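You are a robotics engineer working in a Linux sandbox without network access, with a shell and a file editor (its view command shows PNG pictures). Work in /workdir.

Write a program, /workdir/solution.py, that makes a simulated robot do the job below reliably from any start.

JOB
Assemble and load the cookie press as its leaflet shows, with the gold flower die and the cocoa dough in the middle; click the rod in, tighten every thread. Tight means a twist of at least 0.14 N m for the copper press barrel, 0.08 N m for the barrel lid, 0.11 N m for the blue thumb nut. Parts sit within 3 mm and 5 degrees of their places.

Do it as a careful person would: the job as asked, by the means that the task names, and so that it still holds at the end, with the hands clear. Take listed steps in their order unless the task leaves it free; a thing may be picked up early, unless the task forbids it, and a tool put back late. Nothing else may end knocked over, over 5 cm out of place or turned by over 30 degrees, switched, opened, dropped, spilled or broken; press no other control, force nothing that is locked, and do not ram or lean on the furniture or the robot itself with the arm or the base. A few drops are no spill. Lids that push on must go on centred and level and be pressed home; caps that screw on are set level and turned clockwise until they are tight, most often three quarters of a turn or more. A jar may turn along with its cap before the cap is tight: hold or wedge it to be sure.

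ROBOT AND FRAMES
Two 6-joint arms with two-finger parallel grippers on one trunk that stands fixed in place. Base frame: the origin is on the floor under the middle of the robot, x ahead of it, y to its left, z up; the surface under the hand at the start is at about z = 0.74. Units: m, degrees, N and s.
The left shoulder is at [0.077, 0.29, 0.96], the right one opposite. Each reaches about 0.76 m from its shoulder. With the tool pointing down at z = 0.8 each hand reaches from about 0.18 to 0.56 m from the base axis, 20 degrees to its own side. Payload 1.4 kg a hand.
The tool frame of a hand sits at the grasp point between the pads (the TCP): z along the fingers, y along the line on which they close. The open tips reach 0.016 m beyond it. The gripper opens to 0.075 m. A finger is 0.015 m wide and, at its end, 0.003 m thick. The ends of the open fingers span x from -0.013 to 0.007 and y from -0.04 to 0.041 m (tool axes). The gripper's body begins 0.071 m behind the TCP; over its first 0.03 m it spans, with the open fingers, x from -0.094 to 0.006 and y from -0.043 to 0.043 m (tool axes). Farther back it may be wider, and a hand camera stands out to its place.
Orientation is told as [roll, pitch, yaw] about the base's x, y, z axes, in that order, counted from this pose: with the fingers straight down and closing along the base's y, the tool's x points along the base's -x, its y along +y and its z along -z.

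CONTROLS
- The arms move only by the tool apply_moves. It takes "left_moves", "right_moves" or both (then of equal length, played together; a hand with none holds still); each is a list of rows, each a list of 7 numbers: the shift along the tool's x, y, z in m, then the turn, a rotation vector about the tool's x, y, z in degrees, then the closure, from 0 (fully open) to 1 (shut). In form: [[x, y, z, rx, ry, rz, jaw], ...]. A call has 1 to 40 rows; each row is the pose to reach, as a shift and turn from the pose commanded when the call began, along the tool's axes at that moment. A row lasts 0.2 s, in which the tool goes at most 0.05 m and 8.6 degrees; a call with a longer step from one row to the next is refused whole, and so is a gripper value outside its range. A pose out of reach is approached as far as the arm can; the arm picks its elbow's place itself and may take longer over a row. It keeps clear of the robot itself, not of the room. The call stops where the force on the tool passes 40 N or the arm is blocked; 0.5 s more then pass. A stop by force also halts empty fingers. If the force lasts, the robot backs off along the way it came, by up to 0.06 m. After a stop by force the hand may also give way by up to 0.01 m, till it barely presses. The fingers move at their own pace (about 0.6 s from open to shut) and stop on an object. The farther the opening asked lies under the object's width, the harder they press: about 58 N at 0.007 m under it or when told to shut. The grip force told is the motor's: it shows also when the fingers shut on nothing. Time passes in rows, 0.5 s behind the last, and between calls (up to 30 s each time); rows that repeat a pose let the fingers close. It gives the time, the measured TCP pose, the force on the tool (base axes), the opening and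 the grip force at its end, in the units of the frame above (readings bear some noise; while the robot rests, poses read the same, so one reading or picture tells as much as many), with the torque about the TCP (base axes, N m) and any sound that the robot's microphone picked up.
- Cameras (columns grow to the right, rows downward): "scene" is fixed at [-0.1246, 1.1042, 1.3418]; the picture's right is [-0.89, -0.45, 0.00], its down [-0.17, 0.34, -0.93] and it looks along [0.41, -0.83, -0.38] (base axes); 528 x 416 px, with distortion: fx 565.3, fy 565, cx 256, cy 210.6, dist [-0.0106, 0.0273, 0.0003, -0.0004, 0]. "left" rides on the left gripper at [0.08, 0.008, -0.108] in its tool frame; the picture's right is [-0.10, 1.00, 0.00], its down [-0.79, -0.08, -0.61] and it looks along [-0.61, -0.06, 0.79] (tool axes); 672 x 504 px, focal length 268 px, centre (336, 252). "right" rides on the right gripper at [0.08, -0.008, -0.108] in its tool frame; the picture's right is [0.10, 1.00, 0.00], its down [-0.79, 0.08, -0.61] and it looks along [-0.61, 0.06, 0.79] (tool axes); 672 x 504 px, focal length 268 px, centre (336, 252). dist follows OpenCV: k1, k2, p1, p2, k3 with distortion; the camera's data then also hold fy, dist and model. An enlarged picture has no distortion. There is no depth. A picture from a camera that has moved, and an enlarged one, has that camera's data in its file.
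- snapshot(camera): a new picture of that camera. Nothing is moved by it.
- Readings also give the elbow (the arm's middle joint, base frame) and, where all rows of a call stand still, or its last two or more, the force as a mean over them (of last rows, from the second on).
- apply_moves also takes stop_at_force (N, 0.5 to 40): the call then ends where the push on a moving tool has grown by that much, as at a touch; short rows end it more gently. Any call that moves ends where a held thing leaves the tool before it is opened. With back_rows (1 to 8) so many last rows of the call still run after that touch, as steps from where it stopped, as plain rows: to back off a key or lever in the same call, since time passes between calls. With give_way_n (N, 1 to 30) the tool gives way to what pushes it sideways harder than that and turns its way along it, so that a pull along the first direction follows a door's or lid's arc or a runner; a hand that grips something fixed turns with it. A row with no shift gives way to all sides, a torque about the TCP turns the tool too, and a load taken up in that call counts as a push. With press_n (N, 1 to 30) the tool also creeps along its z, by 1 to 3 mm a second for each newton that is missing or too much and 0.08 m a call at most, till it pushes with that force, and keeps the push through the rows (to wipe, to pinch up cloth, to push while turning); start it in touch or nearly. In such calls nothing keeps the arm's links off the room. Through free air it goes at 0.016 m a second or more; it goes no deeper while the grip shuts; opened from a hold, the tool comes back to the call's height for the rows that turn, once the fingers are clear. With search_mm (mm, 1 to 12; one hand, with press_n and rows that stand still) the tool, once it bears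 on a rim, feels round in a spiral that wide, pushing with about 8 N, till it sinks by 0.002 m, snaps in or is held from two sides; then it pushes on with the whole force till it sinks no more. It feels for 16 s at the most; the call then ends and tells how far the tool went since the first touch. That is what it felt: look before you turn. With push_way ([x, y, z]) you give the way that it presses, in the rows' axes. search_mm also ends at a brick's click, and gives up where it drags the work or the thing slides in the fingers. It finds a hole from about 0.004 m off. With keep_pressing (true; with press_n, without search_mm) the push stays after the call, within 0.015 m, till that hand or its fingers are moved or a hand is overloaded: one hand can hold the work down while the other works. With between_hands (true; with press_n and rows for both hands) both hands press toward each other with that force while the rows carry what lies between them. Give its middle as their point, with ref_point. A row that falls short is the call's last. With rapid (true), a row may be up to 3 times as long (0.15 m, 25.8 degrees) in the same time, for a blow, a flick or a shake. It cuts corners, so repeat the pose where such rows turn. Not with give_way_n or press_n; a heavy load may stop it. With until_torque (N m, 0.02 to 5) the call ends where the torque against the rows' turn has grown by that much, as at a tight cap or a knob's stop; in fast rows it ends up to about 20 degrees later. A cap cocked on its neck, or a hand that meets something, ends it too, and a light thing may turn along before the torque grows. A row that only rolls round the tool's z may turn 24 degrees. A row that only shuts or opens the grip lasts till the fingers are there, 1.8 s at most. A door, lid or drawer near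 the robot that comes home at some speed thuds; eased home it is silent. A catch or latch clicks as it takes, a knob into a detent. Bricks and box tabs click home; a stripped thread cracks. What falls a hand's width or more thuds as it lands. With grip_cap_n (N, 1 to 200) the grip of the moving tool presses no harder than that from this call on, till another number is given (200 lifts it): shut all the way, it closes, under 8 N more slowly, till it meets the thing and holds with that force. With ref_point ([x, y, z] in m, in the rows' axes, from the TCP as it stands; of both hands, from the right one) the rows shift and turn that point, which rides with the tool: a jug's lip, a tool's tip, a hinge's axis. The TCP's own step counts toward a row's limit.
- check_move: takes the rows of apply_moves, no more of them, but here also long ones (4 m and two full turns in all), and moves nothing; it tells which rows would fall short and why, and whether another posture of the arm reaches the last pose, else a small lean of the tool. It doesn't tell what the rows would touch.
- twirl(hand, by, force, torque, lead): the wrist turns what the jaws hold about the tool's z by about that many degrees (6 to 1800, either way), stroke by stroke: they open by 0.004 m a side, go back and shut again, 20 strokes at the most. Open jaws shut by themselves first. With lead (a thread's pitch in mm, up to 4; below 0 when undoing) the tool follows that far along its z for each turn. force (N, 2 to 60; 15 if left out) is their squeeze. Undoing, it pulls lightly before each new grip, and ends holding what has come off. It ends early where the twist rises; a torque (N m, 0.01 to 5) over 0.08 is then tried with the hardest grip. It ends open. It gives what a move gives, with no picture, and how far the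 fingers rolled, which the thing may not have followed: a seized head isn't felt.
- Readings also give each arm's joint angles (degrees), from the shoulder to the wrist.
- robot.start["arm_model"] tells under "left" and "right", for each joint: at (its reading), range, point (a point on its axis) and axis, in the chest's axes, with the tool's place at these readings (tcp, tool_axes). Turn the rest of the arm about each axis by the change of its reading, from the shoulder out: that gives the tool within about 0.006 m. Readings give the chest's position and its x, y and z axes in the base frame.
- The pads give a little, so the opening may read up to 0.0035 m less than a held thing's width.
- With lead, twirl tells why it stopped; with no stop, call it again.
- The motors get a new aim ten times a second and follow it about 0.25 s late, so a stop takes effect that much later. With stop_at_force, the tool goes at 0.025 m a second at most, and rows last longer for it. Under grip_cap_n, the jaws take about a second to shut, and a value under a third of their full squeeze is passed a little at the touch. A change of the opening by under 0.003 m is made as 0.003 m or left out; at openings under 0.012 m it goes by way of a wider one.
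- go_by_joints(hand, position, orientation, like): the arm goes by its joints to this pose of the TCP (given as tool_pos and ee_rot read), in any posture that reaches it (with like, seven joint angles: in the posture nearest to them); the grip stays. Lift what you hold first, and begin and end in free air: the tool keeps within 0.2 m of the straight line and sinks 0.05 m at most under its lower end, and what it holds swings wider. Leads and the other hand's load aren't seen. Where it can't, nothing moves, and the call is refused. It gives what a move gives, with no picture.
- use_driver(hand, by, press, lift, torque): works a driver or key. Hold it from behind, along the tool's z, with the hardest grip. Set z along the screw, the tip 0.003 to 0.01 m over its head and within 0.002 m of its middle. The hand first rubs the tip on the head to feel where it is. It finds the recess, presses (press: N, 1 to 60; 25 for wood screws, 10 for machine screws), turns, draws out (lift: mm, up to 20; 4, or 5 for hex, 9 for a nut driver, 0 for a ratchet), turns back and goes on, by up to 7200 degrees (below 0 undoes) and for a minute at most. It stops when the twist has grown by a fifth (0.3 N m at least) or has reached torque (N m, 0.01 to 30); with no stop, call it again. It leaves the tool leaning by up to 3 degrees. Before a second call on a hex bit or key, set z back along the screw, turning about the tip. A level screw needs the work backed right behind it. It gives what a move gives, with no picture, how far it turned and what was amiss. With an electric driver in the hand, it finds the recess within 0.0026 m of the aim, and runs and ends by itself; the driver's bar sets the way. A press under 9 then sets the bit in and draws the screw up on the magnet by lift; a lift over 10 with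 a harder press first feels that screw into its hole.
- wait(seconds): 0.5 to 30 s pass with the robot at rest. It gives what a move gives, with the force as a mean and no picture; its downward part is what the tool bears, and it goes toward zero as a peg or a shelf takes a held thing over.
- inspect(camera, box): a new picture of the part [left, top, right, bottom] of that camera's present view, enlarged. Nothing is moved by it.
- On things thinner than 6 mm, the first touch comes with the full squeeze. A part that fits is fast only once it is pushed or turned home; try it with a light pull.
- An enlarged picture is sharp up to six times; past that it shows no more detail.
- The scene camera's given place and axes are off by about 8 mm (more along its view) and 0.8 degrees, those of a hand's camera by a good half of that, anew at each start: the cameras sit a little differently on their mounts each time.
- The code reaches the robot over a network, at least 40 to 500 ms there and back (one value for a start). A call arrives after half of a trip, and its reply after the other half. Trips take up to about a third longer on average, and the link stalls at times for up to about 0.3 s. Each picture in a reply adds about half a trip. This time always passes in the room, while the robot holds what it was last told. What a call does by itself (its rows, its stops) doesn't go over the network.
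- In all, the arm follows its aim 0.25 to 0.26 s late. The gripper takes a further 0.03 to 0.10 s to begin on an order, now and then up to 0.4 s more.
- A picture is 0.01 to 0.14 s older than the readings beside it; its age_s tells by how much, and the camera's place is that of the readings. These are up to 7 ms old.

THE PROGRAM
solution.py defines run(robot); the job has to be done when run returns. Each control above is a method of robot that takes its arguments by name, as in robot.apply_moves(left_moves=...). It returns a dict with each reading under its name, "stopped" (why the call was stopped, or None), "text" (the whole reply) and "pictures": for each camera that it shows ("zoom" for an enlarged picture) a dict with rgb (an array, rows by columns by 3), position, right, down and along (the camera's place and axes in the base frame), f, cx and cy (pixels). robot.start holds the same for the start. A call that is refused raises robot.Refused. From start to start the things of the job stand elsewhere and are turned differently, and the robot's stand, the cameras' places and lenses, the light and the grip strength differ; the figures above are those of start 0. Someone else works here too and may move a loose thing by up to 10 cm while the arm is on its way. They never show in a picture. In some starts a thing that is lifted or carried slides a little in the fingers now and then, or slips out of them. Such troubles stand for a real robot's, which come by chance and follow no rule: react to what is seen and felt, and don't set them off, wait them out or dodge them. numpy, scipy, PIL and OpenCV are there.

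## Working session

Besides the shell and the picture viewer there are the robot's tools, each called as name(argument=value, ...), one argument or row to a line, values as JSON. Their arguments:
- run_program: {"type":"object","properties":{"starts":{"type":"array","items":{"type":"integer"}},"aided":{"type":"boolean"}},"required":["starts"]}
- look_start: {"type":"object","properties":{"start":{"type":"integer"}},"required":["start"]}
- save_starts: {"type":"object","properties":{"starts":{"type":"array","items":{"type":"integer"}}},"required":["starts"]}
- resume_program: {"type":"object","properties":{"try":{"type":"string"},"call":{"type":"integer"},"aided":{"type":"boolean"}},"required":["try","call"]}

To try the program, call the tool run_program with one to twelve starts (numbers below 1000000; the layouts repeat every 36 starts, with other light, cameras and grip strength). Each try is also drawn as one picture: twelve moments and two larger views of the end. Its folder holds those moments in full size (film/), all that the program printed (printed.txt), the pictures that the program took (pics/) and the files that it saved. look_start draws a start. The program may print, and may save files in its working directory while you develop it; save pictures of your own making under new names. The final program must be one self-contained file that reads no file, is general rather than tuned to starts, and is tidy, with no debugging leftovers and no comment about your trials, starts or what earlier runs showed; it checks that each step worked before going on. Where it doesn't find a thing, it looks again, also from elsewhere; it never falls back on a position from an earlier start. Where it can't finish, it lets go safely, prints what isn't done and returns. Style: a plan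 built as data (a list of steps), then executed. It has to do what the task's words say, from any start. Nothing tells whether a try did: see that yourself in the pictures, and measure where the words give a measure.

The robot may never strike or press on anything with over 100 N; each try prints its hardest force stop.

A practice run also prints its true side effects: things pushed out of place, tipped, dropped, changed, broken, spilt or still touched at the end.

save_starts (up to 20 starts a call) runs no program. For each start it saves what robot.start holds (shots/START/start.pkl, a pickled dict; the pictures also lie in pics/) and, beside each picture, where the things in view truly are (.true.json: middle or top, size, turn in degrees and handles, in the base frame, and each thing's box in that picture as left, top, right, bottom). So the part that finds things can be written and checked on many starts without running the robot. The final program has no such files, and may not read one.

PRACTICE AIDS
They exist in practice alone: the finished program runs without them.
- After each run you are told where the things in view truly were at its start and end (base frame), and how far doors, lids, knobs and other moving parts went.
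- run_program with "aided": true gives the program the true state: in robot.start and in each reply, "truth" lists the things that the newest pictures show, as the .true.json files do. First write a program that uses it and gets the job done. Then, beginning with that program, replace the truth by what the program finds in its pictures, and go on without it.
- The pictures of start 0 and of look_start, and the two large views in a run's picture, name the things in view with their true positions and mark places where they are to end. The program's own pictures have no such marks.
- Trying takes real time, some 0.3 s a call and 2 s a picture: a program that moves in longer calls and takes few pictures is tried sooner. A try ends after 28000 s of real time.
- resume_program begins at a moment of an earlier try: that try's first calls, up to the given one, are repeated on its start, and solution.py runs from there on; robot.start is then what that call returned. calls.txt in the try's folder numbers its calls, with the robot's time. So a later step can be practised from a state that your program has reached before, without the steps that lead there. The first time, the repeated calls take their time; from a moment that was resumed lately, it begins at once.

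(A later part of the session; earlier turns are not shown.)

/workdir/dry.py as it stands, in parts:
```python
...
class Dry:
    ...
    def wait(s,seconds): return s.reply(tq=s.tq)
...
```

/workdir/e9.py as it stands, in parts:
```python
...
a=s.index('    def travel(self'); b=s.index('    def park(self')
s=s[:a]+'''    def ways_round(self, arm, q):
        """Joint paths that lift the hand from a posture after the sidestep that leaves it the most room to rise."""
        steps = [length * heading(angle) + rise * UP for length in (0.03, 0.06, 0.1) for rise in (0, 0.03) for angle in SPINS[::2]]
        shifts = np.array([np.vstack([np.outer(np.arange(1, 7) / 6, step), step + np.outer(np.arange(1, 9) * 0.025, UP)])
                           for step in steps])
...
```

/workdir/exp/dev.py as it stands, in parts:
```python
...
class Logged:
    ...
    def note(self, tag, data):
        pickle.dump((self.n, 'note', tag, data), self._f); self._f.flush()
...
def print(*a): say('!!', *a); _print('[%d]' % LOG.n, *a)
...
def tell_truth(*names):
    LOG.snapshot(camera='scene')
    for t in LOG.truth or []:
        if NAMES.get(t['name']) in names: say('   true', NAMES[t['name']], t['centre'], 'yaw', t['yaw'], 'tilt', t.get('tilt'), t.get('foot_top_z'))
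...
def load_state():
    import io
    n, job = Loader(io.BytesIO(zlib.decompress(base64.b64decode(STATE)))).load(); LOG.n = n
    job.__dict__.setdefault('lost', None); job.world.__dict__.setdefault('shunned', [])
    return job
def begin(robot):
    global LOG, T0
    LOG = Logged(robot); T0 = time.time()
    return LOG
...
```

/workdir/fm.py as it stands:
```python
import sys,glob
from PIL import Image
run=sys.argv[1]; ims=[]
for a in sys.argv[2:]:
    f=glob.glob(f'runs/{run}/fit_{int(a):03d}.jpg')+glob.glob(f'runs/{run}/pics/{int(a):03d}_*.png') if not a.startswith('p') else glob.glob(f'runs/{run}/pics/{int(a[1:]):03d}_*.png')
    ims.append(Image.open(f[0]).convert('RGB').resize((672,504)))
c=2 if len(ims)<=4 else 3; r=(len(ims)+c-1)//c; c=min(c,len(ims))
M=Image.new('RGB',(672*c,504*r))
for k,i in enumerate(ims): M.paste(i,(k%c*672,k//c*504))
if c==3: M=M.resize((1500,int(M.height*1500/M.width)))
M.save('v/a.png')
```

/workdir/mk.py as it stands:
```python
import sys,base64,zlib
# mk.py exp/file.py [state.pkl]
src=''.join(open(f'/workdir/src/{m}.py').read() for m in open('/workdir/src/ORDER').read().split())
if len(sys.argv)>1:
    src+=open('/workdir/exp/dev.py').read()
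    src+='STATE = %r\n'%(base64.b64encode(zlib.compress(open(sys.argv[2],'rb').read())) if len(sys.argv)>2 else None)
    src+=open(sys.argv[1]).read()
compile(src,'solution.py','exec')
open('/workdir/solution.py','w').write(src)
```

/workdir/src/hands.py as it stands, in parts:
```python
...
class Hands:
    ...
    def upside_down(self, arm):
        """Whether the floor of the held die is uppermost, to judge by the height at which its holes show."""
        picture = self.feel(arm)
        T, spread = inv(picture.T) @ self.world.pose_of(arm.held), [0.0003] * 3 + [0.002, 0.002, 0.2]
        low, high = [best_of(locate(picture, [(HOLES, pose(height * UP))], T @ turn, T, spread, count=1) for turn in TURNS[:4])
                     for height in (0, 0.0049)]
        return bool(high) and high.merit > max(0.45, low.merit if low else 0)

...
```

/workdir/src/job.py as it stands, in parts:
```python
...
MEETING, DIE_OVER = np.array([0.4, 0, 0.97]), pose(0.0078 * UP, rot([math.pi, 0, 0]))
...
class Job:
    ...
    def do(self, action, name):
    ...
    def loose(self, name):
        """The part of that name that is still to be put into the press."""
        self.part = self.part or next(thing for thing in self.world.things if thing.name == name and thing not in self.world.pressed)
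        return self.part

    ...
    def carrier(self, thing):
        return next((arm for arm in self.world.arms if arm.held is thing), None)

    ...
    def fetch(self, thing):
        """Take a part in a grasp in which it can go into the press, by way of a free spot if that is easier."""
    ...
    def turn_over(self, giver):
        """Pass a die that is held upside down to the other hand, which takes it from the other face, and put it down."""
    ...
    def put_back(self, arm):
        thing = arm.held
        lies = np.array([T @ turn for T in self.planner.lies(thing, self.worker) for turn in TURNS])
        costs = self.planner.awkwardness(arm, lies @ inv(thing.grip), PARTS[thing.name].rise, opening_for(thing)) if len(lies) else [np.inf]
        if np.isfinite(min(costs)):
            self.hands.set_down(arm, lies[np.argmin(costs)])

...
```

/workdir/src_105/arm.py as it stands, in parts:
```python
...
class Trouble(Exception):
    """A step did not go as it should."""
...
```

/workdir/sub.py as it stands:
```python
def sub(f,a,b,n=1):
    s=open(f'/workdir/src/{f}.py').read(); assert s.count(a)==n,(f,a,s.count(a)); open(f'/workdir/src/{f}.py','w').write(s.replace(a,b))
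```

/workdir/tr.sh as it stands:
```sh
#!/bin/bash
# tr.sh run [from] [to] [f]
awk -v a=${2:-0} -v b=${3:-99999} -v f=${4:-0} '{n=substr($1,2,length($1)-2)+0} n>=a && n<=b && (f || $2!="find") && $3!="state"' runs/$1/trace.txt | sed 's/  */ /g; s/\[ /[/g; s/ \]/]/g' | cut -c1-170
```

View /workdir/v/a.png

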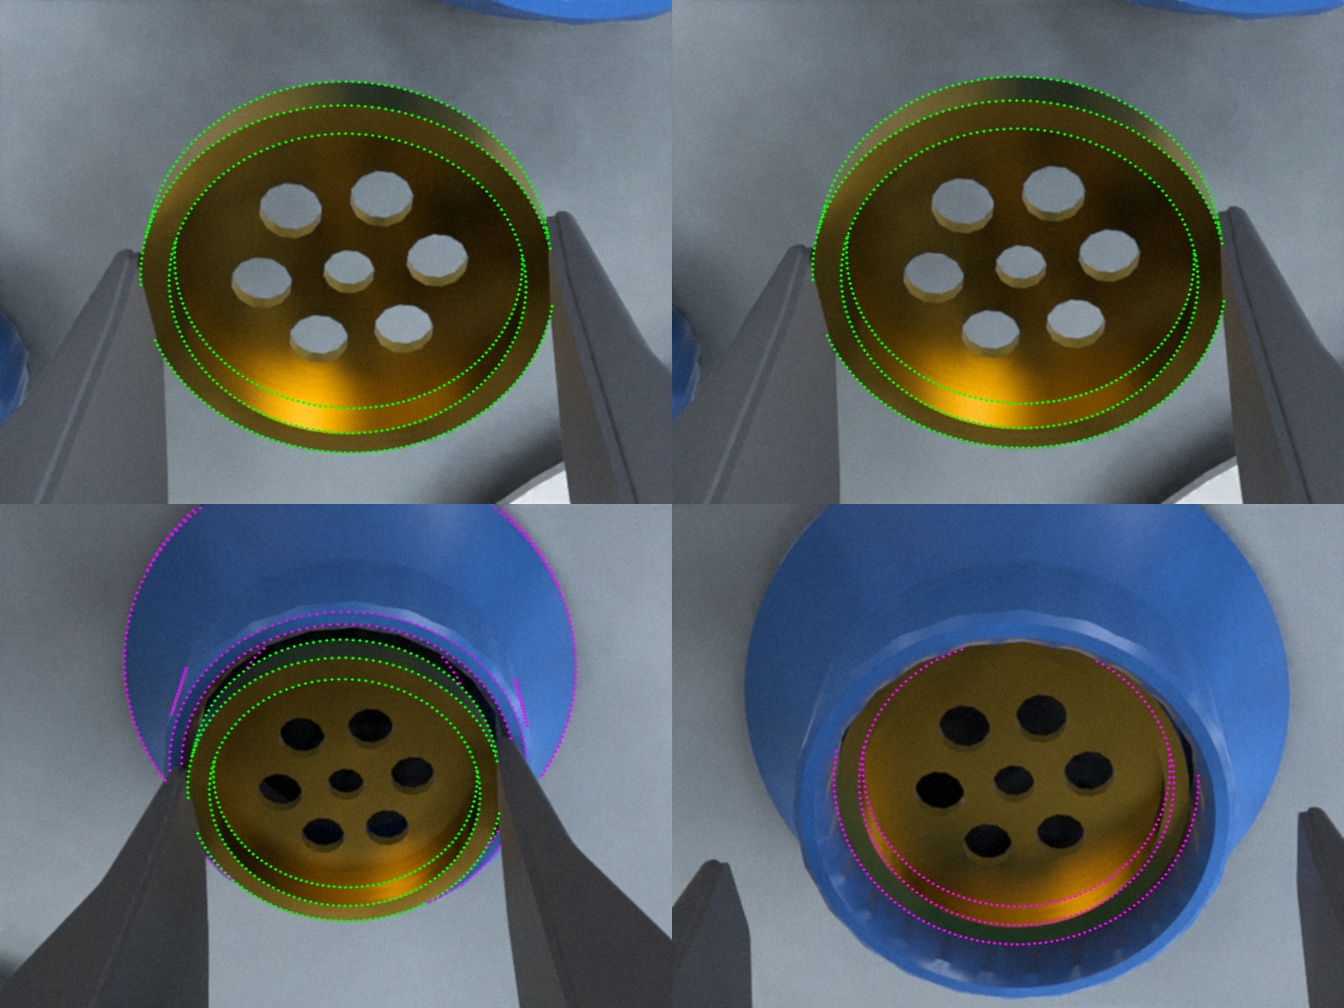

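```bash
cd /workdir && cat > exp/r89.py <<'E'
def run(robot):
    robot = begin(robot)
    job = load_state()
    for arm in job.world.arms: arm.note(robot.wait(seconds=0.5))
    die = job.loose('die')
    job.fetch(die)
    job.turn_over(job.carrier(die))
    tell_truth('die')
    job.do('insert', 'die')
    tell_truth('die')
E
cat exp/r9.py; grep state runs/106_start103/trace.txt | head -4; python3 mk.py exp/r89.py runs/106_start103/state_02.pkl; sed -n '/def dev_run/,$p' exp/dev.py
```

```text
def run(robot):
    dev_run(robot, first=10, last=12)
[50] == state 01 t 128 real 237 s
[95] == state 02 t 233 real 334 s
[119] == state 03 t 270 real 367 s
[157] == state 04 t 337 real 446 s
def dev_run(robot, first=0, last=len(PLAN)):
    import traceback
    robot = begin(robot)
    job = load_state() if STATE else Job(robot)
    for count, (action, name) in list(enumerate(PLAN))[first:last]:
        try:
            say('== step', count, action, name)
            job.do(action, name)
            save_state(job, '%02d' % (count + 1))
        except (Trouble, robot.Refused):
            say(traceback.format_exc())
            job.give_up()
            print('Not done from', action, name)
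            return job
        except Exception:
            print(traceback.format_exc()[-900:])
            return job
    print('done t %.0f real %.0f' % (LOG.t, time.time() - T0))
    return job
```

resume_program(
  try="106_start103",
  call=95,
)

```text
start 103: the program ran to its end; ended at 472 s after 115 calls; force stops 0; side effects: none; picture: runs/109_start103/film.png
truly, at the start (base frame, m): cookie press foot middle [0.496, 0.261, 0.756], turned -103.0 degrees; flower die middle [0.467, 0.426, 0.763], turned -100.0 degrees; honey dough round middle [0.471, 0.008, 0.759], turned -92.0 degrees; cocoa dough round middle [0.41, 0.045, 0.759], turned -92.0 degrees; honey dough round middle [0.408, -0.026, 0.759], turned -92.0 degrees; press piston middle [0.652, 0.382, 0.753], turned -20.0 degrees; press handle middle [0.623, -0.002, 0.746], turned 15.0 degrees; copper press barrel middle [0.637, 0.283, 0.765], turned 16.0 degrees; piston rod middle [0.645, 0.111, 0.795], turned -111.0 degrees; barrel lid middle [0.33, 0.291, 0.751], turned 41.0 degrees; blue thumb nut middle [0.421, 0.145, 0.748], turned 102.0 degrees; star die middle [0.388, 0.439, 0.763], turned -100.0 degrees; dough plate middle [0.43, 0.009, 0.746], turned -92.0 degrees; die holder middle [0.467, 0.426, 0.75], turned -100.0 degrees; ribbon die middle [0.546, 0.413, 0.763], turned -100.0 degrees; rod holder middle [0.645, 0.111, 0.756], turned -111.0 degrees
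truly, at the end (base frame, m): cookie press foot middle [0.369, 0.297, 0.756], turned -90.0 degrees; flower die middle [0.369, 0.297, 0.76], turned -126.0 degrees; honey dough round middle [0.471, 0.008, 0.759], turned -92.0 degrees; cocoa dough round middle [0.41, 0.045, 0.759], turned -92.0 degrees; honey dough round middle [0.408, -0.026, 0.759], turned -92.0 degrees; press piston middle [0.652, 0.382, 0.753], turned -20.0 degrees; press handle middle [0.623, -0.002, 0.746], turned 15.0 degrees; copper press barrel middle [0.637, 0.283, 0.765], turned 16.0 degrees; piston rod middle [0.645, 0.111, 0.795], turned -111.0 degrees; barrel lid middle [0.361, 0.165, 0.751], turned 11.0 degrees; blue thumb nut middle [0.421, 0.145, 0.748], turned 102.0 degrees; star die middle [0.388, 0.439, 0.763], turned -100.0 degrees; die holder middle [0.467, 0.426, 0.75], turned -100.0 degrees; ribbon die middle [0.546, 0.413, 0.763], turned -100.0 degrees; dough plate middle [0.43, 0.009, 0.746], turned -92.0 degrees; rod holder middle [0.645, 0.111, 0.756], turned -111.0 degrees
```

```bash
cd /workdir; ./tr.sh 109_start103 0 300 | tail -20; ls runs/109_start103 | grep fit | tr '\n' ' '
```

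```text
[105] take die left cost 3.1 lean 0 w 46.2 f 16.5 grip err [-1.12 0.07 1.07] [0.05 0.11 -0.05]
[133] lower from 6.0 to -9.0 reached 3.0 off [-1.11 2.16] tilt 0.6 F [-2.9 -3.3 -1.]
[149] take die left cost 3.1 lean 1 w 46.4 f 16.8 grip err [0.5 0.05 -1.05] [0.18 -0.46 0.37]
[175] lower from 6.0 to -9.0 reached 3.1 off [1.31 1.66] tilt 1.1 F [3.6 3.6 0.1]
[190] take die left cost 3.0 lean 1 w 46.2 f 16.1 grip err [0.49 0.04 -0.39] [0.06 -0.49 -0.02]
[196] sight die shift [0.16 0.71 -0.1] at [0.61 -1.2 40.7]
[201] sight die shift [-0.28 -0.35 0.12] at [0.99 -0.05 37.52]
[204] lower from 36.8 to 30.8 reached 32.6 off [0.15 0.46] tilt 0.6 F [-1.6 -1.3 -0.2]
[205] sight die shift [-0.09 0.21 -0.07] at [0.89 -0.04 32.2]
[209] in_place die True [-0.33 0.05 18.73] tilt 0.2
fit_099.jpg fit_101.jpg fit_105.jpg fit_108.jpg fit_110.jpg fit_113.jpg fit_116.jpg fit_127.jpg fit_136.jpg fit_137.jpg fit_141.jpg fit_142.jpg fit_144.jpg fit_145.jpg fit_149.jpg fit_150.jpg fit_153.jpg fit_155.jpg fit_157.jpg fit_159.jpg fit_170.jpg fit_178.jpg fit_179.jpg fit_182.jpg fit_186.jpg fit_190.jpg fit_192.jpg fit_193.jpg fit_196.jpg fit_201.jpg fit_205.jpg fit_208.jpg fit_209.jpg 
```

```bash
cd /workdir && python3 fm.py 109_start103 150 209 && python3 -c "
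from PIL import Image
i=Image.open('v/a.png'); i.resize((i.width*2//3,i.height*2//3)).save('v/a.png')"
```

```text
(no output)
```

View /workdir/v/a.png

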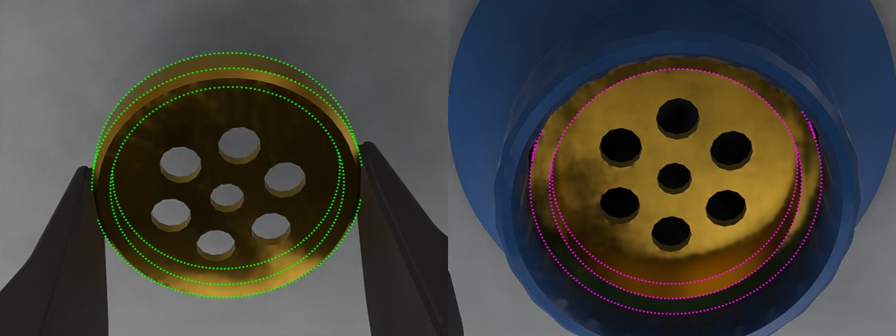

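```bash
cd /workdir && cat > e1.py <<'E'
from sub import sub
sub('job','''        if name == "die" and hands.upside_down(self.carrier(thing)):
            self.turn_over(self.carrier(thing))
            self.fetch(thing)
        arm = self.carrier(thing)
''','''        arm = self.carrier(thing)
        if name == "die" and hands.upside_down(arm):
            self.turn_over(arm)
            raise Trouble("the die lay upside down and has to be taken anew")
''')
sub('job','''        die.grip = die.grip @ DIE_OVER
        self.put_back(taker)
''','''        die.grip = die.grip @ DIE_OVER
''')
sub('job','''which takes it from the other face, and put it down."""''','''which takes it from the other face."""''')
E
python3 e1.py; cat src/geom.py src/edges.py src/shapes.py; cat mk.py; awk 'length>120' src/*.py | wc -l; which black yapf autopep8 pyflakes flake8 2>/dev/null; python3 -c "import black" 2>&1 | tail -1
```

```text
import copy
import functools
import math

import cv2
import numpy as np
from scipy import ndimage, optimize, spatial
from scipy.spatial.transform import Rotation

UP = np.array([0.0, 0.0, 1.0])
FINGERS_DOWN = np.diag([-1.0, 1.0, -1.0])


def first(entry):
    return entry[0]


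def unit(v):
    v = np.asarray(v, float)
    return v / np.linalg.norm(v, axis=-1, keepdims=True)


def rot(vector):
    return cv2.Rodrigues(np.asarray(vector, float))[0]


def rotvec(matrix):
    return Rotation.from_matrix(matrix).as_rotvec()


def pose(position=(0, 0, 0), axes=np.eye(3)):
    T = np.eye(4)
    T[:3, :3], T[:3, 3] = axes, position
    return T


def inv(T):
    return pose(-T[:3, :3].T @ T[:3, 3], T[:3, :3].T)


def apply(T, points):
    return np.asarray(points, float) @ T[:3, :3].T + T[:3, 3]


def shifted(T, shift):
    return pose(T[:3, 3] + shift, T[:3, :3])


def turned(T, vector, about):
    R = rot(vector)
    return pose(about + R @ (T[:3, 3] - about), R @ T[:3, :3])


def spun(T, degrees):
    """The pose turned about the upright through its origin by each of the angles."""
    return np.array([turned(T, UP * math.radians(angle), T[:3, 3]) for angle in degrees])


def swing(a, b):
    """Rotation vector that takes direction a to direction b."""
    c = np.cross(a, b)
    s = np.linalg.norm(c)
    return c / s * math.atan2(s, np.dot(a, b)) if s > 1e-9 else np.zeros(3)


def between(A, B, share):
    turn = rotvec(A[:3, :3].T @ B[:3, :3])
    return pose(A[:3, 3] + share * (B[:3, 3] - A[:3, 3]), A[:3, :3] @ rot(share * turn))


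def gap(A, B):
    """Distance in m and angle in degrees between two poses."""
    return np.linalg.norm(A[:3, 3] - B[:3, 3]), math.degrees(np.linalg.norm(rotvec(A[:3, :3].T @ B[:3, :3])))


def wrap(angle, period=2 * math.pi):
    return (angle + period / 2) % period - period / 2


def heading(degrees):
    return np.array([math.cos(math.radians(degrees)), math.sin(math.radians(degrees)), 0.0])


def hand_axes(yaw, pitch=0.0, roll=0.0):
    """Tool axes, fingers down, then rolled, pitched and yawed (degrees)."""
    return Rotation.from_euler("xyz", [roll, pitch, yaw], degrees=True).as_matrix() @ FINGERS_DOWN


def rpy(axes):
    return Rotation.from_matrix(axes @ FINGERS_DOWN).as_euler("xyz", degrees=True)


def turns_about(axis, angles):
    """Rotation matrices about one axis for an array of angles."""
    K = np.array([[0, -axis[2], axis[1]], [axis[2], 0, -axis[0]], [-axis[1], axis[0], 0]])
    a = np.asarray(angles, float)[..., None, None]
    return np.eye(3) + np.sin(a) * K + (1 - np.cos(a)) * (K @ K)


def angle_about(axis, a, b):
    """Signed angle from a to b, seen along the axis."""
    along = (a @ axis) * (b @ axis)
    return np.arctan2(np.cross(a, b) @ axis, np.sum(a * b, -1) - along)


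class Chain:
    """Kinematics of one arm, in the base frame and in radians."""

    def __init__(self, model, chest):
        used = [0, 1, 3, 4, 5, 6]
        self.q0 = np.radians(model["at"])[used]
        self.low, self.high = np.radians(model["range"])[used].T
        self.points = apply(chest, model["point"])[used]
        self.axes = unit(np.array(model["axis"])[used] @ chest[:3, :3].T)
        u, _, v = np.linalg.svd(np.array(model["tool_axes"]).T)
        self.tool = chest @ pose(model["tcp"], u @ v)
        self.wrist = self.points[4] + self.axes[4] * (self.axes[4] @ (self.points[5] - self.points[4]))

    def moved(self, T):
        chain = copy.copy(self)
        chain.points, chain.axes = apply(T, self.points), self.axes @ T[:3, :3].T
        chain.tool, chain.wrist = T @ self.tool, apply(T, self.wrist)
        return chain

    def links(self, q):
        """The displacement of each link from where the model gives it: [..., 6, 4, 4]."""
        q = np.asarray(q, float)
        out, T = [], np.eye(4)
        for j in range(6):
            step = np.zeros(q.shape[:-1] + (4, 4))
            step[..., :3, :3] = turns_about(self.axes[j], q[..., j] - self.q0[j])
            step[..., :3, 3] = self.points[j] - step[..., :3, :3] @ self.points[j]
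            step[..., 3, 3] = 1
            T = T @ step
            out.append(T)
        return np.stack(out, -3)

    def forward(self, q):
        return self.links(q)[..., 5, :, :] @ self.tool

    def solve(self, T):
        """Elbow-up joint angles for tool poses, and the room (rad) left to the nearest limit or to full stretch."""
        D = np.asarray(T) @ inv(self.tool)
        a, p = self.axes, self.points
        wrist = D[..., :3, :3] @ self.wrist + D[..., :3, 3]
        d1 = angle_about(a[0], self.wrist - p[0], wrist - p[0])
        back = turns_about(a[0], -d1)
        R = back @ D[..., :3, :3]
        wrist = (back @ (wrist - p[0])[..., None])[..., 0] + p[0]
        roll_axis = R @ a[5]
        side = np.cross(a[4], a[5]) @ a[1]
        d5 = (np.arcsin(np.clip(roll_axis @ a[1], -1, 1)) - math.asin(a[5] @ a[1])) * np.sign(side)
        R5 = turns_about(a[4], d5)
        pitch = angle_about(a[1], R5 @ a[5], roll_axis)
        Rp = turns_about(a[1], pitch)
        d6 = angle_about(a[5], a[4], np.swapaxes(Rp @ R5, -1, -2) @ R @ a[4])
        reach = wrist - Rp @ (self.wrist - p[3]) - p[1]
        flat = np.eye(3) - np.outer(a[1], a[1])
        upper, fore = flat @ (p[2] - p[1]), flat @ (p[3] - p[2])
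        lu, lf = np.linalg.norm(upper), np.linalg.norm(fore)
        cosine = (np.sum((reach @ flat) ** 2, -1) - lu ** 2 - lf ** 2) / (2 * lu * lf)
        bend = angle_about(a[1], upper, fore)
        d3 = np.sign(bend) * np.arccos(np.clip(cosine, -1, 1)) - bend
        d2 = angle_about(a[1], upper + turns_about(a[1], d3) @ fore, reach)
        q = self.q0 + np.stack([d1, d2, d3, pitch - d2 - d3, d5, d6], -1)
        middle = (self.low + self.high) / 2
        q = middle + wrap(q - middle)
        return q, np.minimum(np.minimum(q - self.low, self.high - q).min(-1), 1.5 * (1 - np.abs(cosine)))


class Picture:
    """One picture with its pinhole data. Points are given in the camera's frame."""

    def __init__(self, data):
        self.rgb = np.asarray(data["rgb"])[..., :3]
        self.f, self.centre = data["f"], np.array([data["cx"], data["cy"]]) - 0.5
        self.size = np.array(self.rgb.shape[1::-1])
        self.zoom = self.f / 267.6
        self.maps = {}

    @functools.lru_cache(maxsize=2)
    def smooth(self):
        return cv2.GaussianBlur(self.rgb.astype(np.float32), (0, 0), 0.8)

    @functools.lru_cache(maxsize=1)
    def slopes(self):
        """Products of the colour's slopes in x and y: xx, yy and xy."""
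        gx, gy = (cv2.Sobel(self.smooth(), cv2.CV_32F, dx, 1 - dx, scale=1 / 8) for dx in (1, 0))
        return [cv2.transform(a * b, np.ones((1, 3))) for a, b in ((gx, gx), (gy, gy), (gx, gy))]

    def grain(self):
        xx, yy, _ = self.slopes()
        return max(math.sqrt(np.median((xx + yy)[::3, ::3])), 0.9)

    @functools.lru_cache(maxsize=2)
    def edge_ways(self):
        """Each pixel's edge as a vector at twice its angle, near 1 long where it stands out from the grain."""
        xx, yy, xy = self.slopes()
        return np.dstack([xx - yy, 2 * xy]) / (xx + yy + (3 * self.grain + 1.5) ** 2)[..., None]

    def project(self, points):
        return self.f * points[..., :2] / np.maximum(points[..., 2:], 1e-3) + self.centre

    def rays(self, pixels):
        flat = (np.asarray(pixels, float) - self.centre) / self.f
        return np.concatenate([flat, np.ones(flat.shape[:-1] + (1,))], -1)

    def shows(self, pixels, margin=3):
        return np.all((pixels >= margin) & (pixels < self.size - margin - 1), -1)

    def hides(self, pixels):
        """Which pixels show the camera's own hand."""
        mask = np.zeros(self.rgb.shape[:2], np.uint8)
        for shape, T in self.hand:
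            cv2.fillConvexPoly(mask, cv2.convexHull(np.int32(self.project(apply(T, shape.corners)))), 1)
        return self.sample(cv2.dilate(mask, np.ones((9, 9), np.uint8)), pixels) > 0

    def sample(self, image, pixels):
        pixels = pixels.astype(np.float32)
        return cv2.remap(image, pixels[..., 0], pixels[..., 1], cv2.INTER_LINEAR, borderMode=cv2.BORDER_REPLICATE)

    def contrast(self, pixels, normals, reach):
        """Strength of the colour change along each normal, in half-pixel steps out to +-reach."""
        steps = np.arange(-2 * reach - 2, 2 * reach + 3) / 2
        colour = self.sample(self.smooth(), pixels[:, None] + steps[None, :, None] * normals[:, None])
        return steps[2:-2], np.linalg.norm(colour[:, 4:] - colour[:, :-4], axis=-1) / 2


class Turned:
    """A solid of revolution about z. The section runs anticlockwise in (r, z), in mm.

    rings and walls name the corners and the sides of the section that show as edges; soft rings show in outline only."""

    def __init__(self, section, rings, walls, soft=()):
        self.section = np.array(section, float) / 1000
        self.rings, self.walls, self.soft = list(rings) + list(soft), walls, soft
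        self.radius, self.height = self.section.max(0)
        hull = spatial.ConvexHull(np.vstack([self.section, self.section * [-1, 1]]))
        self.faces = hull.equations[hull.equations[:, 0] > -1e-9]
        self.corners = np.array([(r * math.cos(a), r * math.sin(a), z) for r, z in hull.points[hull.vertices] if r > 0
                                 for a in np.arange(10) * math.pi / 5])

    def distance(self, points):
        flat = np.stack([np.hypot(points[..., 0], points[..., 1]), points[..., 2]], -1)
        return (flat @ self.faces[:, :2].T + self.faces[:, 2]).max(-1)

    def outline(self, eye, spacing):
        points, tangents, groups = [], [], []
        for i in self.rings:
            r, z = self.section[i]
            count = max(16, int(2 * math.pi * r / spacing))
            a = np.arange(count) * 2 * math.pi / count
            if i in self.soft:
                out = eye[0] * np.cos(a) + eye[1] * np.sin(a) - r
                facing = [dz * out - dr * (eye[2] - z) for dr, dz in np.diff(self.section[i - 1:i + 2], axis=0)]
                a = a[facing[0] * facing[1] < 0]
            points.append(np.stack([r * np.cos(a), r * np.sin(a), np.full(len(a), z)], 1))
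            tangents.append(np.stack([-np.sin(a), np.cos(a), np.zeros(len(a))], 1))
            groups.append(np.full(len(a), i))
        for i in self.walls:
            (r0, z0), (r1, z1) = self.section[i], self.section[i + 1]
            cosine = (r0 + (r1 - r0) / (z1 - z0) * (eye[2] - z0)) / max(np.hypot(eye[0], eye[1]), 1e-6)
            if abs(cosine) < 1:
                count = max(2, int(math.hypot(r1 - r0, z1 - z0) / spacing))
                for a in math.atan2(eye[1], eye[0]) + np.array([1, -1]) * math.acos(cosine):
                    p0, p1 = (np.array([r * math.cos(a), r * math.sin(a), z]) for r, z in ((r0, z0), (r1, z1)))
                    points.append(p0 + (np.arange(count)[:, None] + 0.5) / count * (p1 - p0))
                    tangents.append(np.tile(unit(p1 - p0), (count, 1)))
                    groups.append(np.full(count, 100 + i))
        return np.concatenate(points), np.concatenate(tangents), np.concatenate(groups)

    def hides(self, points, eye):
        """Which points the solid hides from the eye."""
        way = unit(eye - points)
        far = np.linalg.norm(eye - points, axis=1)
        a0 = np.sum(way[:, :2] ** 2, 1)
        b0 = np.sum(way[:, :2] * points[:, :2], 1)
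        c0 = np.sum(points[:, :2] ** 2, 1)
        hidden = np.zeros(len(points), bool)
        with np.errstate(all="ignore"):
            for (r0, z0), (r1, z1) in zip(self.section, np.roll(self.section, -1, 0)):
                if abs(z1 - z0) < 1e-6:
                    t = (z0 - points[:, 2]) / way[:, 2]
                    r = np.sqrt(a0 * t * t + 2 * b0 * t + c0)
                    hidden |= (t > 6e-4) & (t < far) & (r > min(r0, r1)) & (r < max(r0, r1))
                    continue
                slope = (r1 - r0) / (z1 - z0)
                r, dr = r0 + slope * (points[:, 2] - z0), slope * way[:, 2]
                a, b, c = a0 - dr * dr, b0 - r * dr, c0 - r * r
                root = np.sqrt(b * b - a * c)
                for t in ((-b - root) / a, (-b + root) / a):
                    z = points[:, 2] + t * way[:, 2]
                    hidden |= (t > 6e-4) & (t < far) & (z > min(z0, z1)) & (z < max(z0, z1))
        return hidden


class Block:
    """The convex hull of some corners, with the straight lines on it that show as edges, in mm."""

    def __init__(self, corners, lines=()):
        self.corners = np.array(corners, float) / 1000
        self.faces = np.unique(spatial.ConvexHull(self.corners).equations.round(9), axis=0)
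        self.lines = np.array(lines, float).reshape(-1, 2, 3) / 1000
        self.radius = np.linalg.norm(self.corners[:, :2], axis=1).max()
        self.height = self.corners[:, 2].max()

    def distance(self, points):
        return (points @ self.faces[:, :3].T + self.faces[:, 3]).max(-1)

    def outline(self, eye, spacing):
        points, tangents = [np.zeros((0, 3))], [np.zeros((0, 3))]
        for a, b in self.lines:
            count = max(1, int(np.linalg.norm(b - a) / spacing))
            points.append(a + (np.arange(count)[:, None] + 0.5) / count * (b - a))
            tangents.append(np.tile(unit(b - a), (count, 1)))
        points = np.concatenate(points)
        return points, np.concatenate(tangents), np.zeros(len(points), int)

    def hides(self, points, eye):
        with np.errstate(all="ignore"):
            rate = unit(eye - points) @ self.faces[:, :3].T
            t = -(points @ self.faces[:, :3].T + self.faces[:, 3]) / rate
        enter = np.where(rate < 0, t, 0).max(1)
        leave = np.where(rate > 0, t, np.inf).min(1)
        return (leave > np.maximum(enter, 0) + 6e-4) & (enter < np.linalg.norm(eye - points, axis=1))


class Lines(Block):
    """Edges that hide nothing."""

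    def hides(self, points, eye):
        return np.zeros(len(points), bool)


def prism(plan, bottom, top, marks=(), uprights=False, floor=True):
    """An upright block over a convex plan; marks are further outlines on its top."""
    loops = [np.c_[loop, np.full(len(loop), z)] for loop, z in [(plan, bottom), (plan, top)] + [(m, top) for m in marks]]
    lines = [pair for loop in loops[0 if floor else 1:] for pair in zip(loop, np.roll(loop, -1, 0))]
    return Block(np.vstack(loops[:2]), lines + (list(zip(loops[0], loops[1])) if uprights else []))


def visible_edges(picture, solids, covers=(), spacing=5.0):
    """Edge points of (shape, pose) pairs that the picture shows: (owner, point, tangent, group)."""
    found = []
    for k, (shape, T) in enumerate(solids):
        points, tangents, groups = shape.outline(inv(T)[:3, 3], spacing * max(T[2, 3], 0.03) / picture.f)
        seen = apply(T, points)
        keep = np.flatnonzero(picture.shows(picture.project(seen)) & (seen[:, 2] > 0.02))
        for other, place in list(solids) + list(covers):
            back = inv(place)
            keep = keep[~other.hides(apply(back, seen[keep]), back[:3, 3])]
        found.append((np.full(len(keep), k), points[keep], tangents[keep], groups[keep]))
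    return [np.concatenate(column) for column in zip(*found)]


def edge_pixels(picture, poses, owner, points, tangents):
    """Where edge points fall in the picture, and their normals there."""
    T = np.asarray(poses)[owner]
    seen = np.einsum("nij,nj->ni", T[:, :3, :3], points) + T[:, :3, 3]
    pixels = picture.project(seen)
    along = picture.project(seen + 1e-4 * np.einsum("nij,nj->ni", T[:, :3, :3], tangents)) - pixels
    return pixels, unit(np.stack([along[:, 1], -along[:, 0] + 1e-12], 1))


def nearest_edges(picture, pixels, normals, reach):
    """Offset of the likeliest edge along each normal, and how sure it is (0 to 1)."""
    steps, strength = picture.contrast(pixels, normals, reach + 1)
    left, middle, right = strength[:, :-2], strength[:, 1:-1], strength[:, 2:]
    peak = (middle >= left) & (middle > right)
    merit = np.where(peak, middle / (middle + 12) * np.exp(-0.5 * (steps[1:-1] / (0.7 * reach)) ** 2), 0)
    best = merit.argmax(1)
    rows = np.arange(len(best))
    l, m, r = left[rows, best], middle[rows, best], right[rows, best]
    offset = steps[1:-1][best] + 0.25 * (l - r) / np.minimum(l - 2 * m + r, -1e-6)
    sure = np.clip((m - 1.6 * picture.grain) / (2 * picture.grain + 3), 0, 1) * (merit[rows, best] > 0)
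    offset = np.where(sure > 0, offset, 0)
    return offset, sure * picture.shows(pixels + offset[:, None] * normals)


class Fit:
    """A pose found in a picture. support is the share of the expected edges that are there."""

    def __init__(self, T, support, seen, doubt):
        self.T, self.support, self.seen, self.doubt = T, support, seen, doubt
        self.merit = support - 0.006 * doubt


def best_of(fits):
    return max(filter(None, fits), key=lambda fit: fit.merit, default=None)


def likely_shifts(picture, solids, covers, frame, spread, count):
    """Shifts (in the frame's axes) at which the outline of the solids matches the picture best."""
    poses = [T for _, T in solids]
    owner, points, tangents, _ = visible_edges(picture, solids, covers, 3.0)
    if len(owner) < 12:
        return []
    few = np.linspace(0, len(owner) - 1, min(len(owner), 140)).astype(int)
    owner, points, tangents = owner[few], points[few], tangents[few]
    pixels, normals = edge_pixels(picture, poses, owner, points, tangents)
    ways = np.stack([normals[:, 0] ** 2 - normals[:, 1] ** 2, 2 * normals[:, 0] * normals[:, 1]], 1)
    seen = np.einsum("nij,nj->ni", np.array(poses)[owner, :3, :3], points) + np.array(poses)[owner, :3, 3]
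    motion = np.stack([picture.project(seen + 1e-4 * axis * s) - pixels for axis, s in zip(frame[:3, :3].T, spread)], -1) / 1e-4
    rates, axes = np.linalg.eigh(np.einsum("nik,nil->kl", motion, motion) / len(motion))
    rates = np.sqrt(np.maximum(rates, 1e-9))
    step = max(1.5, 3 * rates.max() / 16)
    grid = [np.linspace(-3, 3, 2 * n + 1) if n else np.zeros(1) for n in np.rint(3 * rates / step).astype(int)]
    tries = np.stack(np.meshgrid(*grid, indexing="ij"), -1).reshape(-1, 3)
    tries = tries[np.sum(tries ** 2, 1) <= 9.5]
    shifts = tries @ axes.T * spread
    field = cv2.GaussianBlur(picture.edge_ways(), (0, 0), 0.55 * step) * max(1.0, step / 3)
    at = picture.project(seen + (shifts @ frame[:3, :3].T)[:, None])
    score = np.einsum("tnk,nk->t", picture.sample(field, at), ways) / len(ways) - 0.005 * np.sum(tries ** 2, 1)
    best = []
    while len(best) < count and score.max() > -1:
        k = score.argmax()
        best.append((shifts[k], step))
        score[np.linalg.norm((tries - tries[k]) * rates, axis=1) < 2.5 * step] = -2
    return best


def locate(picture, body, guess, frame, spread, covers=(), count=3):
    """Fit a rigid body, a list of (shape, pose), to the picture's edges.

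    guess is its likely pose; spread gives how far it may be off along and about the axes of frame."""
    spread = np.asarray(spread, float)

    def placed(x):
        T = frame @ pose(x[:3], rot(x[3:])) @ inv(frame) @ guess
        return T, [(shape, T @ at) for shape, at in body]

    fits = []
    for shift, step in likely_shifts(picture, placed(np.zeros(6))[1], covers, frame, spread[:3], count):
        x = np.r_[shift, np.zeros(3)]
        reaches = [int(r) for r in np.rint(np.geomspace(max(2 * step, 2 + picture.zoom), 2, 7))] + [2, 2]
        for k, reach in enumerate(reaches):
            T, solids = placed(x)
            poses = [at for _, at in solids]
            if k in (0, 4):
                owner, points, tangents, _ = visible_edges(picture, solids, covers, 3.0)
            if len(owner) < 12:
                break
            pixels, normals = edge_pixels(picture, poses, owner, points, tangents)
            offset, sure = nearest_edges(picture, pixels, normals, reach)
            weight = sure / (1 + (offset / (0.3 * reach)) ** 2)
            seen = np.einsum("nij,nj->ni", np.array(poses)[owner, :3, :3], points) + np.array(poses)[owner, :3, 3]
            pull = np.c_[normals, -np.sum(normals * seen[:, :2], 1) / seen[:, 2]] * picture.f / seen[:, 2:]
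            J = np.hstack([pull @ frame[:3, :3], np.cross(seen - apply(frame, x[:3]), pull) @ frame[:3, :3]])
            noise = (0.2 * reach) ** 2 + (6e-5 * picture.f / seen[:, 2].mean()) ** 2
            weight = weight / noise * min(0.5, 60 / len(weight))
            H = J.T @ (weight[:, None] * J) + np.diag(spread ** -2)
            x = x + np.linalg.solve(H, J.T @ (weight * offset) - x / spread ** 2)
        else:
            near = math.hypot(0.85, 1.8e-4 * picture.f / seen[:, 2].mean())
            support = np.mean(sure * np.exp(-0.5 * (offset / near) ** 2))
            fits.append(Fit(placed(x)[0], support, 3.0 * len(owner) * seen[:, 2].mean() / picture.f, np.sum((x / spread) ** 2)))
    return best_of(fits)


def rounded(length, width, radius):
    a = np.radians([0, 30, 60, 90])
    corner = np.array([length, width]) / 2 - radius + radius * np.stack([np.cos(a), np.sin(a)], 1)
    half = np.vstack([corner, corner[::-1] * [-1, 1]])
    return np.vstack([half, -half])


def rectangle(length, width):
    return np.array([(1, 1), (-1, 1), (-1, -1), (1, -1)]) * [length / 2, width / 2]


def ring(middle, radius):
    loop = [middle + radius * heading(angle) for angle in range(0, 361, 30)]
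    return list(zip(loop, loop[1:]))


FOOT = Turned([(39, 0), (40, 0), (40, 3), (28.5, 15.6), (28.5, 32), (27.5, 33), (25.7, 33), (24.5, 31.5), (24.5, 17),
               (20, 17), (20, 13), (25, 13)], [1, 2, 5, 6, 9, 10], [2, 3])
DIE = Turned([(0, 0), (22.5, 0), (23.5, 1), (23.5, 6.8), (20.3, 6.8), (20.3, 1.9), (0, 1.9)], [2, 3, 4, 5], [2])
HOLES = Lines(1000 * DIE.corners, sum((ring(1.9 * UP + 10.4 * heading(a), 3.5) for a in range(0, 360, 60)), ring(1.9 * UP, 2.95)))
BARREL = Turned([(22, 0), (23.2, 0), (23.7, 0.9), (23.7, 9), (24, 9.2), (24, 97.5), (26.5, 100), (24, 101), (24, 111.3),
                 (23.3, 112), (22, 112)], [0, 2, 6, 7, 9, 10], [4, 7])
DOUGH = Turned([(0, 0), (18, 0), (19.5, 1.6), (19.5, 25.2), (18.3, 28.6), (10, 29.7), (0, 30)], [], [2], soft=[1, 2, 3, 4])
PISTON = Turned([(0, 0), (19.5, 0), (20.5, 1.4), (20.5, 10), (19.5, 11), (9, 11), (9, 26), (6.35, 26), (5.3, 25), (5.3, 11),
                 (0, 11)], [2, 3, 4, 6, 7, 8], [2, 5])
SHAFT = Turned([(0, 0), (5, 0), (5, 71.9), (0, 71.9)], [1, 2], [1])
SQUARE = prism(rectangle(7.07, 7.07), 72, 82, uprights=True, floor=False)
STUD = Turned([(0, 82.1), (2.85, 82.1), (2.85, 84.5), (2.85, 92.5), (2, 94), (0, 94)], [4], [2, 3])
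LID = Turned([(25, 0), (27, 0), (28.2, 1.5), (28.2, 12.8), (26.7, 15.4), (10.9, 15.4), (9.9, 22.3), (6.5, 22.3), (5.6, 21.3),
              (5.6, 12), (25, 12)], [4, 5, 6, 7, 8], [2], soft=[1, 2, 3])
HANDLE = prism(rounded(88, 20, 8), 0, 12, [rectangle(9, 9)])
NUT = Turned([(0, 0), (11.5, 0), (12.6, 1.5), (12.6, 12.7), (11.5, 14.7), (6, 16.8), (0, 17)], [], [2], soft=[1, 2, 3, 4, 5])
PLATE = Turned([(0, 0), (62, 0), (83, 8), (83, 11), (76, 11), (60, 3.7), (0, 3.7)], [3], [])
ROD_HOLDER = prism(rectangle(56, 56), 0, 32, uprights=True)
DIE_HOLDER = prism(rectangle(236, 60), 0, 12, uprights=True)
SHELF = prism(rectangle(320, 920), 800, 850)
import sys,base64,zlib
# mk.py exp/file.py [state.pkl]
src=''.join(open(f'/workdir/src/{m}.py').read() for m in open('/workdir/src/ORDER').read().split())
if len(sys.argv)>1:
    src+=open('/workdir/exp/dev.py').read()
    src+='STATE = %r\n'%(base64.b64encode(zlib.compress(open(sys.argv[2],'rb').read())) if len(sys.argv)>2 else None)
    src+=open(sys.argv[1]).read()
compile(src,'solution.py','exec')
open('/workdir/solution.py','w').write(src)
116
ModuleNotFoundError: No module named 'black'
```

```bash
cd /workdir && cat dry.py
```

```text
from dv import *
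from t24 import truth
import traceback
class Dry:
    class Refused(Exception): pass
    def __init__(s):
        s.start=Fake('runs/059_start1').start; s.n=0; s.t=0; s.q={}; s.cart={}; s.aim={}; s.w={'left':.075,'right':.075}; s.f={'left':0,'right':0}; s.low=(1,); s.step=None
    def bind(s,job):
        s.job=job
        for a in job.world.arms: s.q[a.side]=s.aim[a.side]=a.reading.copy()
    def reply(s,text='',tq=0):
        r={'stopped':None,'text':text}; s.n+=1; s.t+=0.7
        for a in s.job.world.arms:
            T=a.told.forward(s.q[a.side])
            for k,v in dict(tool_pos=T[:3,3],ee_rot=rpy(T[:3,:3]),width=s.w[a.side],grasp_force=s.f[a.side],ft_force=[0,0,0],torque=[0,0,tq]).items(): r[a.side+'_'+k]=v
        return r
    def wait(s,seconds): return s.reply(tq=s.tq)
    def apply_moves(s,left_moves=None,right_moves=None,**kw):
        side='left' if left_moves else 'right'; rows=np.array(left_moves or right_moves); a=getattr(s.job.world,side); T=s.cart.setdefault(side,a.told.forward(s.aim[side])); s.t+=0.2*len(rows); s.cart[side]=T@pose(rows[-1,:3],rot(np.radians(rows[-1,3:6])))
        for r in rows:
            s.aim[side],room=a.told.solve(T@pose(r[:3],rot(np.radians(r[3:6]))))
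            if room<-0.04 and s.low!=s.step: s.low=s.step; print('   out of range',s.step,'%.2f'%room,np.degrees(s.aim[side]).round(),[f.name for f in traceback.extract_stack()][1:-2])
            s.q[side]=np.clip(s.q[side],s.aim[side]-FRICTION,s.aim[side]+FRICTION)
        if 'grip_cap_n' in kw: s.q[side]=s.aim[side].copy()
        w=0.0751*(1-rows[-1,6]); want=getattr(s,'want',0)
        s.w[side],s.f[side]=(max(w,want-0.001),3) if w<want and (w==0 or want>0.035 and w>want-.004) else (w,0)
        if w==0 and a.anchored: s.w[side]=0.009
        s.tq=0.3 if s.step and s.step[0]=='screw' and s.job.world.named(s.step[1]).screwed>360*THREADS[s.step[1]].turns-65 else 0
        return s.reply('heard: snap' if s.step and s.step[0]=='click' and kw.get('rapid') else '',s.tq)
def layout(W,s):
    cal=pickle.load(open(f'cal/{s if 1<=s<=12 else 4}.pkl','rb')); W.table=cal['table']
    if 1<=s<=12: W.things=[Thing(n,T) for n,T in cal['things'] if n!='clutter']+[Thing('clutter',pose(TABLE*UP),[Block(c*1000)]) for c in cal['clutter']]
    else:
        W.things=true_things(truth(s)); names=[t.name for t in W.things]
        if 'rod holder' not in names: W.things.append(Thing('rod holder',shifted(W.named('rod').T,-0.008*UP)))
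        if 'rod' not in names: W.things.append(Thing('rod',shifted(W.named('rod holder').T,0.008*UP)))
        x=min(min(t.corners()[:,0].min() for t in W.things)-0.02,np.mean([t.middle()[0] for t in W.things])-0.195)
        W.table=spatial.ConvexHull([(x,-.27),(x,.6),(.85,.6),(.85,-.27)]).equations
Hands.close_up=lambda s,*a: None; Arm.gauge=lambda s,o: (s.set_jaw(o,200),s.width)[1]
def _spot(s,arm,thing,*a,**k): s.world.robot.t+=0.3
Hands.spot=_spot; Hands.feel=lambda s,arm: None; Hands.sight=lambda s,arm: np.zeros(3); Job.read_square=lambda *a: None
Job.level=lambda s,arm,thing: -thing.screwed/360*THREADS[thing.name].pitch
_shut=Hands.shut
def shut(s,arm,thing,force): s.world.robot.want=PARTS[thing.name].width; return _shut(s,arm,thing,force)
Hands.shut=shut
_take=Hands.take
def take(s,thing,move):
    OUT.append('%s:%s%.0f/%.0f'%(thing.name[:3],move.arm.side[0].upper(),tilt(move.start@move.grasp@pose(axes=FINGERS_DOWN)),move.cost)); return _take(s,thing,move)
Hands.take=take
_sw=Planner.sweep
def sweep(s,*a):
    r=_sw(s,*a)
    if s.world.robot.step[0]=='screw' and traceback.extract_stack()[-2].name=='screw': OUT.append('<%d>'%(5*len(r)))
    return r
Planner.sweep=sweep
for s in map(int,sys.argv[1:] if __name__=='__main__' else []):
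    r=Dry(); job=Job(r); r.bind(job); layout(job.world,s); OUT=[]; t0=time.time()
    try:
        for r.step in PLAN[1:]:
            job.part=None; getattr(job,r.step[0])(r.step[1])
            if len(sys.argv)==2: OUT.append('[%d %.0f]'%(r.n,r.t))
            if r.step[0]=='stand': OUT.append('%s@%.2f,%.2f'%(job.worker.side[0],*job.planner.site[:2]))
        err=''
    except Exception as e:
        err='FAIL %s %r %s'%(r.step,e,[f'{f.name}:{f.lineno}' for f in traceback.extract_tb(e.__traceback__)][1:])
    print(s,'%.0fs'%(time.time()-t0),r.n,'%.0f'%r.t,' '.join(OUT),err,flush=True)
```

```bash
cd /workdir && rm -rf src_109 && cp -r src src_109 && python3 mk.py && cat > unused.py <<'E'
import ast,collections,re
src=open('solution.py').read(); t=ast.parse(src)
loads=collections.Counter(); defs={}
for n in ast.walk(t):
    if isinstance(n,ast.Name): 
        if isinstance(n.ctx,ast.Load): loads[n.id]+=1
    if isinstance(n,ast.Attribute):
        if isinstance(n.ctx,ast.Load): loads[n.attr]+=1
        else: defs[n.attr]=n.lineno
    if isinstance(n,(ast.FunctionDef,ast.ClassDef)): defs[n.name]=n.lineno
for n in t.body:
    if isinstance(n,ast.Assign):
        for x in ast.walk(n.targets[0]):
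            if isinstance(x,ast.Name): defs[x.id]=n.lineno
print('unused:',[k for k in defs if not loads[k] and not k.startswith('__')])
for f in ast.walk(t):
    if isinstance(f,ast.FunctionDef):
        used={n.id for n in ast.walk(f) if isinstance(n,ast.Name) and isinstance(n.ctx,ast.Load)}
        st={n.id for n in ast.walk(f) if isinstance(n,ast.Name) and isinstance(n.ctx,ast.Store)}|{a.arg for a in f.args.args}
        u=st-used-{'_','self'}
        if u: print(f.name,u)
print('no doc:',[f.name for f in ast.walk(t) if isinstance(f,(ast.FunctionDef,ast.ClassDef)) and not ast.get_docstring(f) and f.end_lineno-f.lineno>5 and f.name!='__init__'])
print('long:',[(f.name,f.end_lineno-f.lineno) for f in ast.walk(t) if isinstance(f,ast.FunctionDef) and f.end_lineno-f.lineno>30])
E
python3 unused.py; grep -n "\.height\|\.radius\|bearing(\|give_way\|press_n" src/*.py | cut -c1-170; grep -n "visible_edges" exp/dev.py dv.py; sed -n 1,200p exp/dev.py | cut -c1-200 | grep -n "^[A-Za-z_.]* = \|^def \|^class " | head -70
```

```text
unused: ['run', 'rays', 'survey', 'insert', 'click', 'screw']
blue {'light'}
wooden {'light'}
outline {'eye'}
hides {'eye'}
no doc: ['run', 'outline', 'outline', 'hides', 'note', 'adopt', 'look_round', 'do', 'survey', 'find_again', 'errors']
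long: [('locate', 35), ('calibrate', 34), ('take_stock', 31), ('choose_site', 32), ('insert', 33), ('screw', 40)]
src/arm.py:103:            if self.stopped or "press_n" in options or "give_way_n" in options:
src/arm.py:133:            aims.append(goal - self.offsets + self.sag + self.friction * way + (self.bearing(goal, (0, 0, 0), push) if push else 0))
src/arm.py:190:    def bearing(self, q, point, force):
src/edges.py:70:        self.radius, self.height = self.section.max(0)
src/edges.py:137:        self.radius = np.linalg.norm(self.corners[:, :2], axis=1).max()
src/edges.py:138:        self.height = self.corners[:, 2].max()
src/eyes.py:78:            if any(other.distance(T[:3, 3] + look.height * UP) < 0.004 for other in taken):
src/eyes.py:142:        gold = colour_map(pictures, LOOKS["die"].height, LOOKS["die"].colour)[0]
src/planner.py:83:        half = {"barrel": 0.03, "handle": 0.03}.get(thing.name, thing.body[0][0].radius)
src/sight.py:39:    share, _ = colour_map(pictures, look.height, look.colour)
src/sight.py:67:        self.size, self.height = np.array(size) / 1000, height / 1000
exp/dev.py:47:    o, P, t, g = visible_edges(pic, solids, covers, spacing=6)
5:class Logged:
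20:def say(*a):
22:_print = print
23:def print(*a): say('!!', *a); _print('[%d]' % LOG.n, *a)
24:NAMES = {'cookie press foot': 'foot', 'flower die': 'die', 'star die': 'other die', 'ribbon die': 'other die', 'honey dough round': 'honey',
27:def true_things(truth):
41:def tell_truth(*names):
45:def draw(pic, solids, covers=(), img=None, col=(255, 0, 255)):
51:_find = World.find
52:def find(self, picture, thing, spread, *a, **kw):
62:World.find = find
63:VERBOSE = True
64:class Saver(pickle.Pickler):
74:class Loader(pickle.Unpickler):
77:def save_state(job, tag):
80:def load_state():
85:def begin(robot):
89:_send = Arm.send
90:def send(self, aims, **options):
94:Arm.send = send
96:def traced(cls, name, show):
115:def dev_run(robot, first=0, last=len(PLAN)):
```

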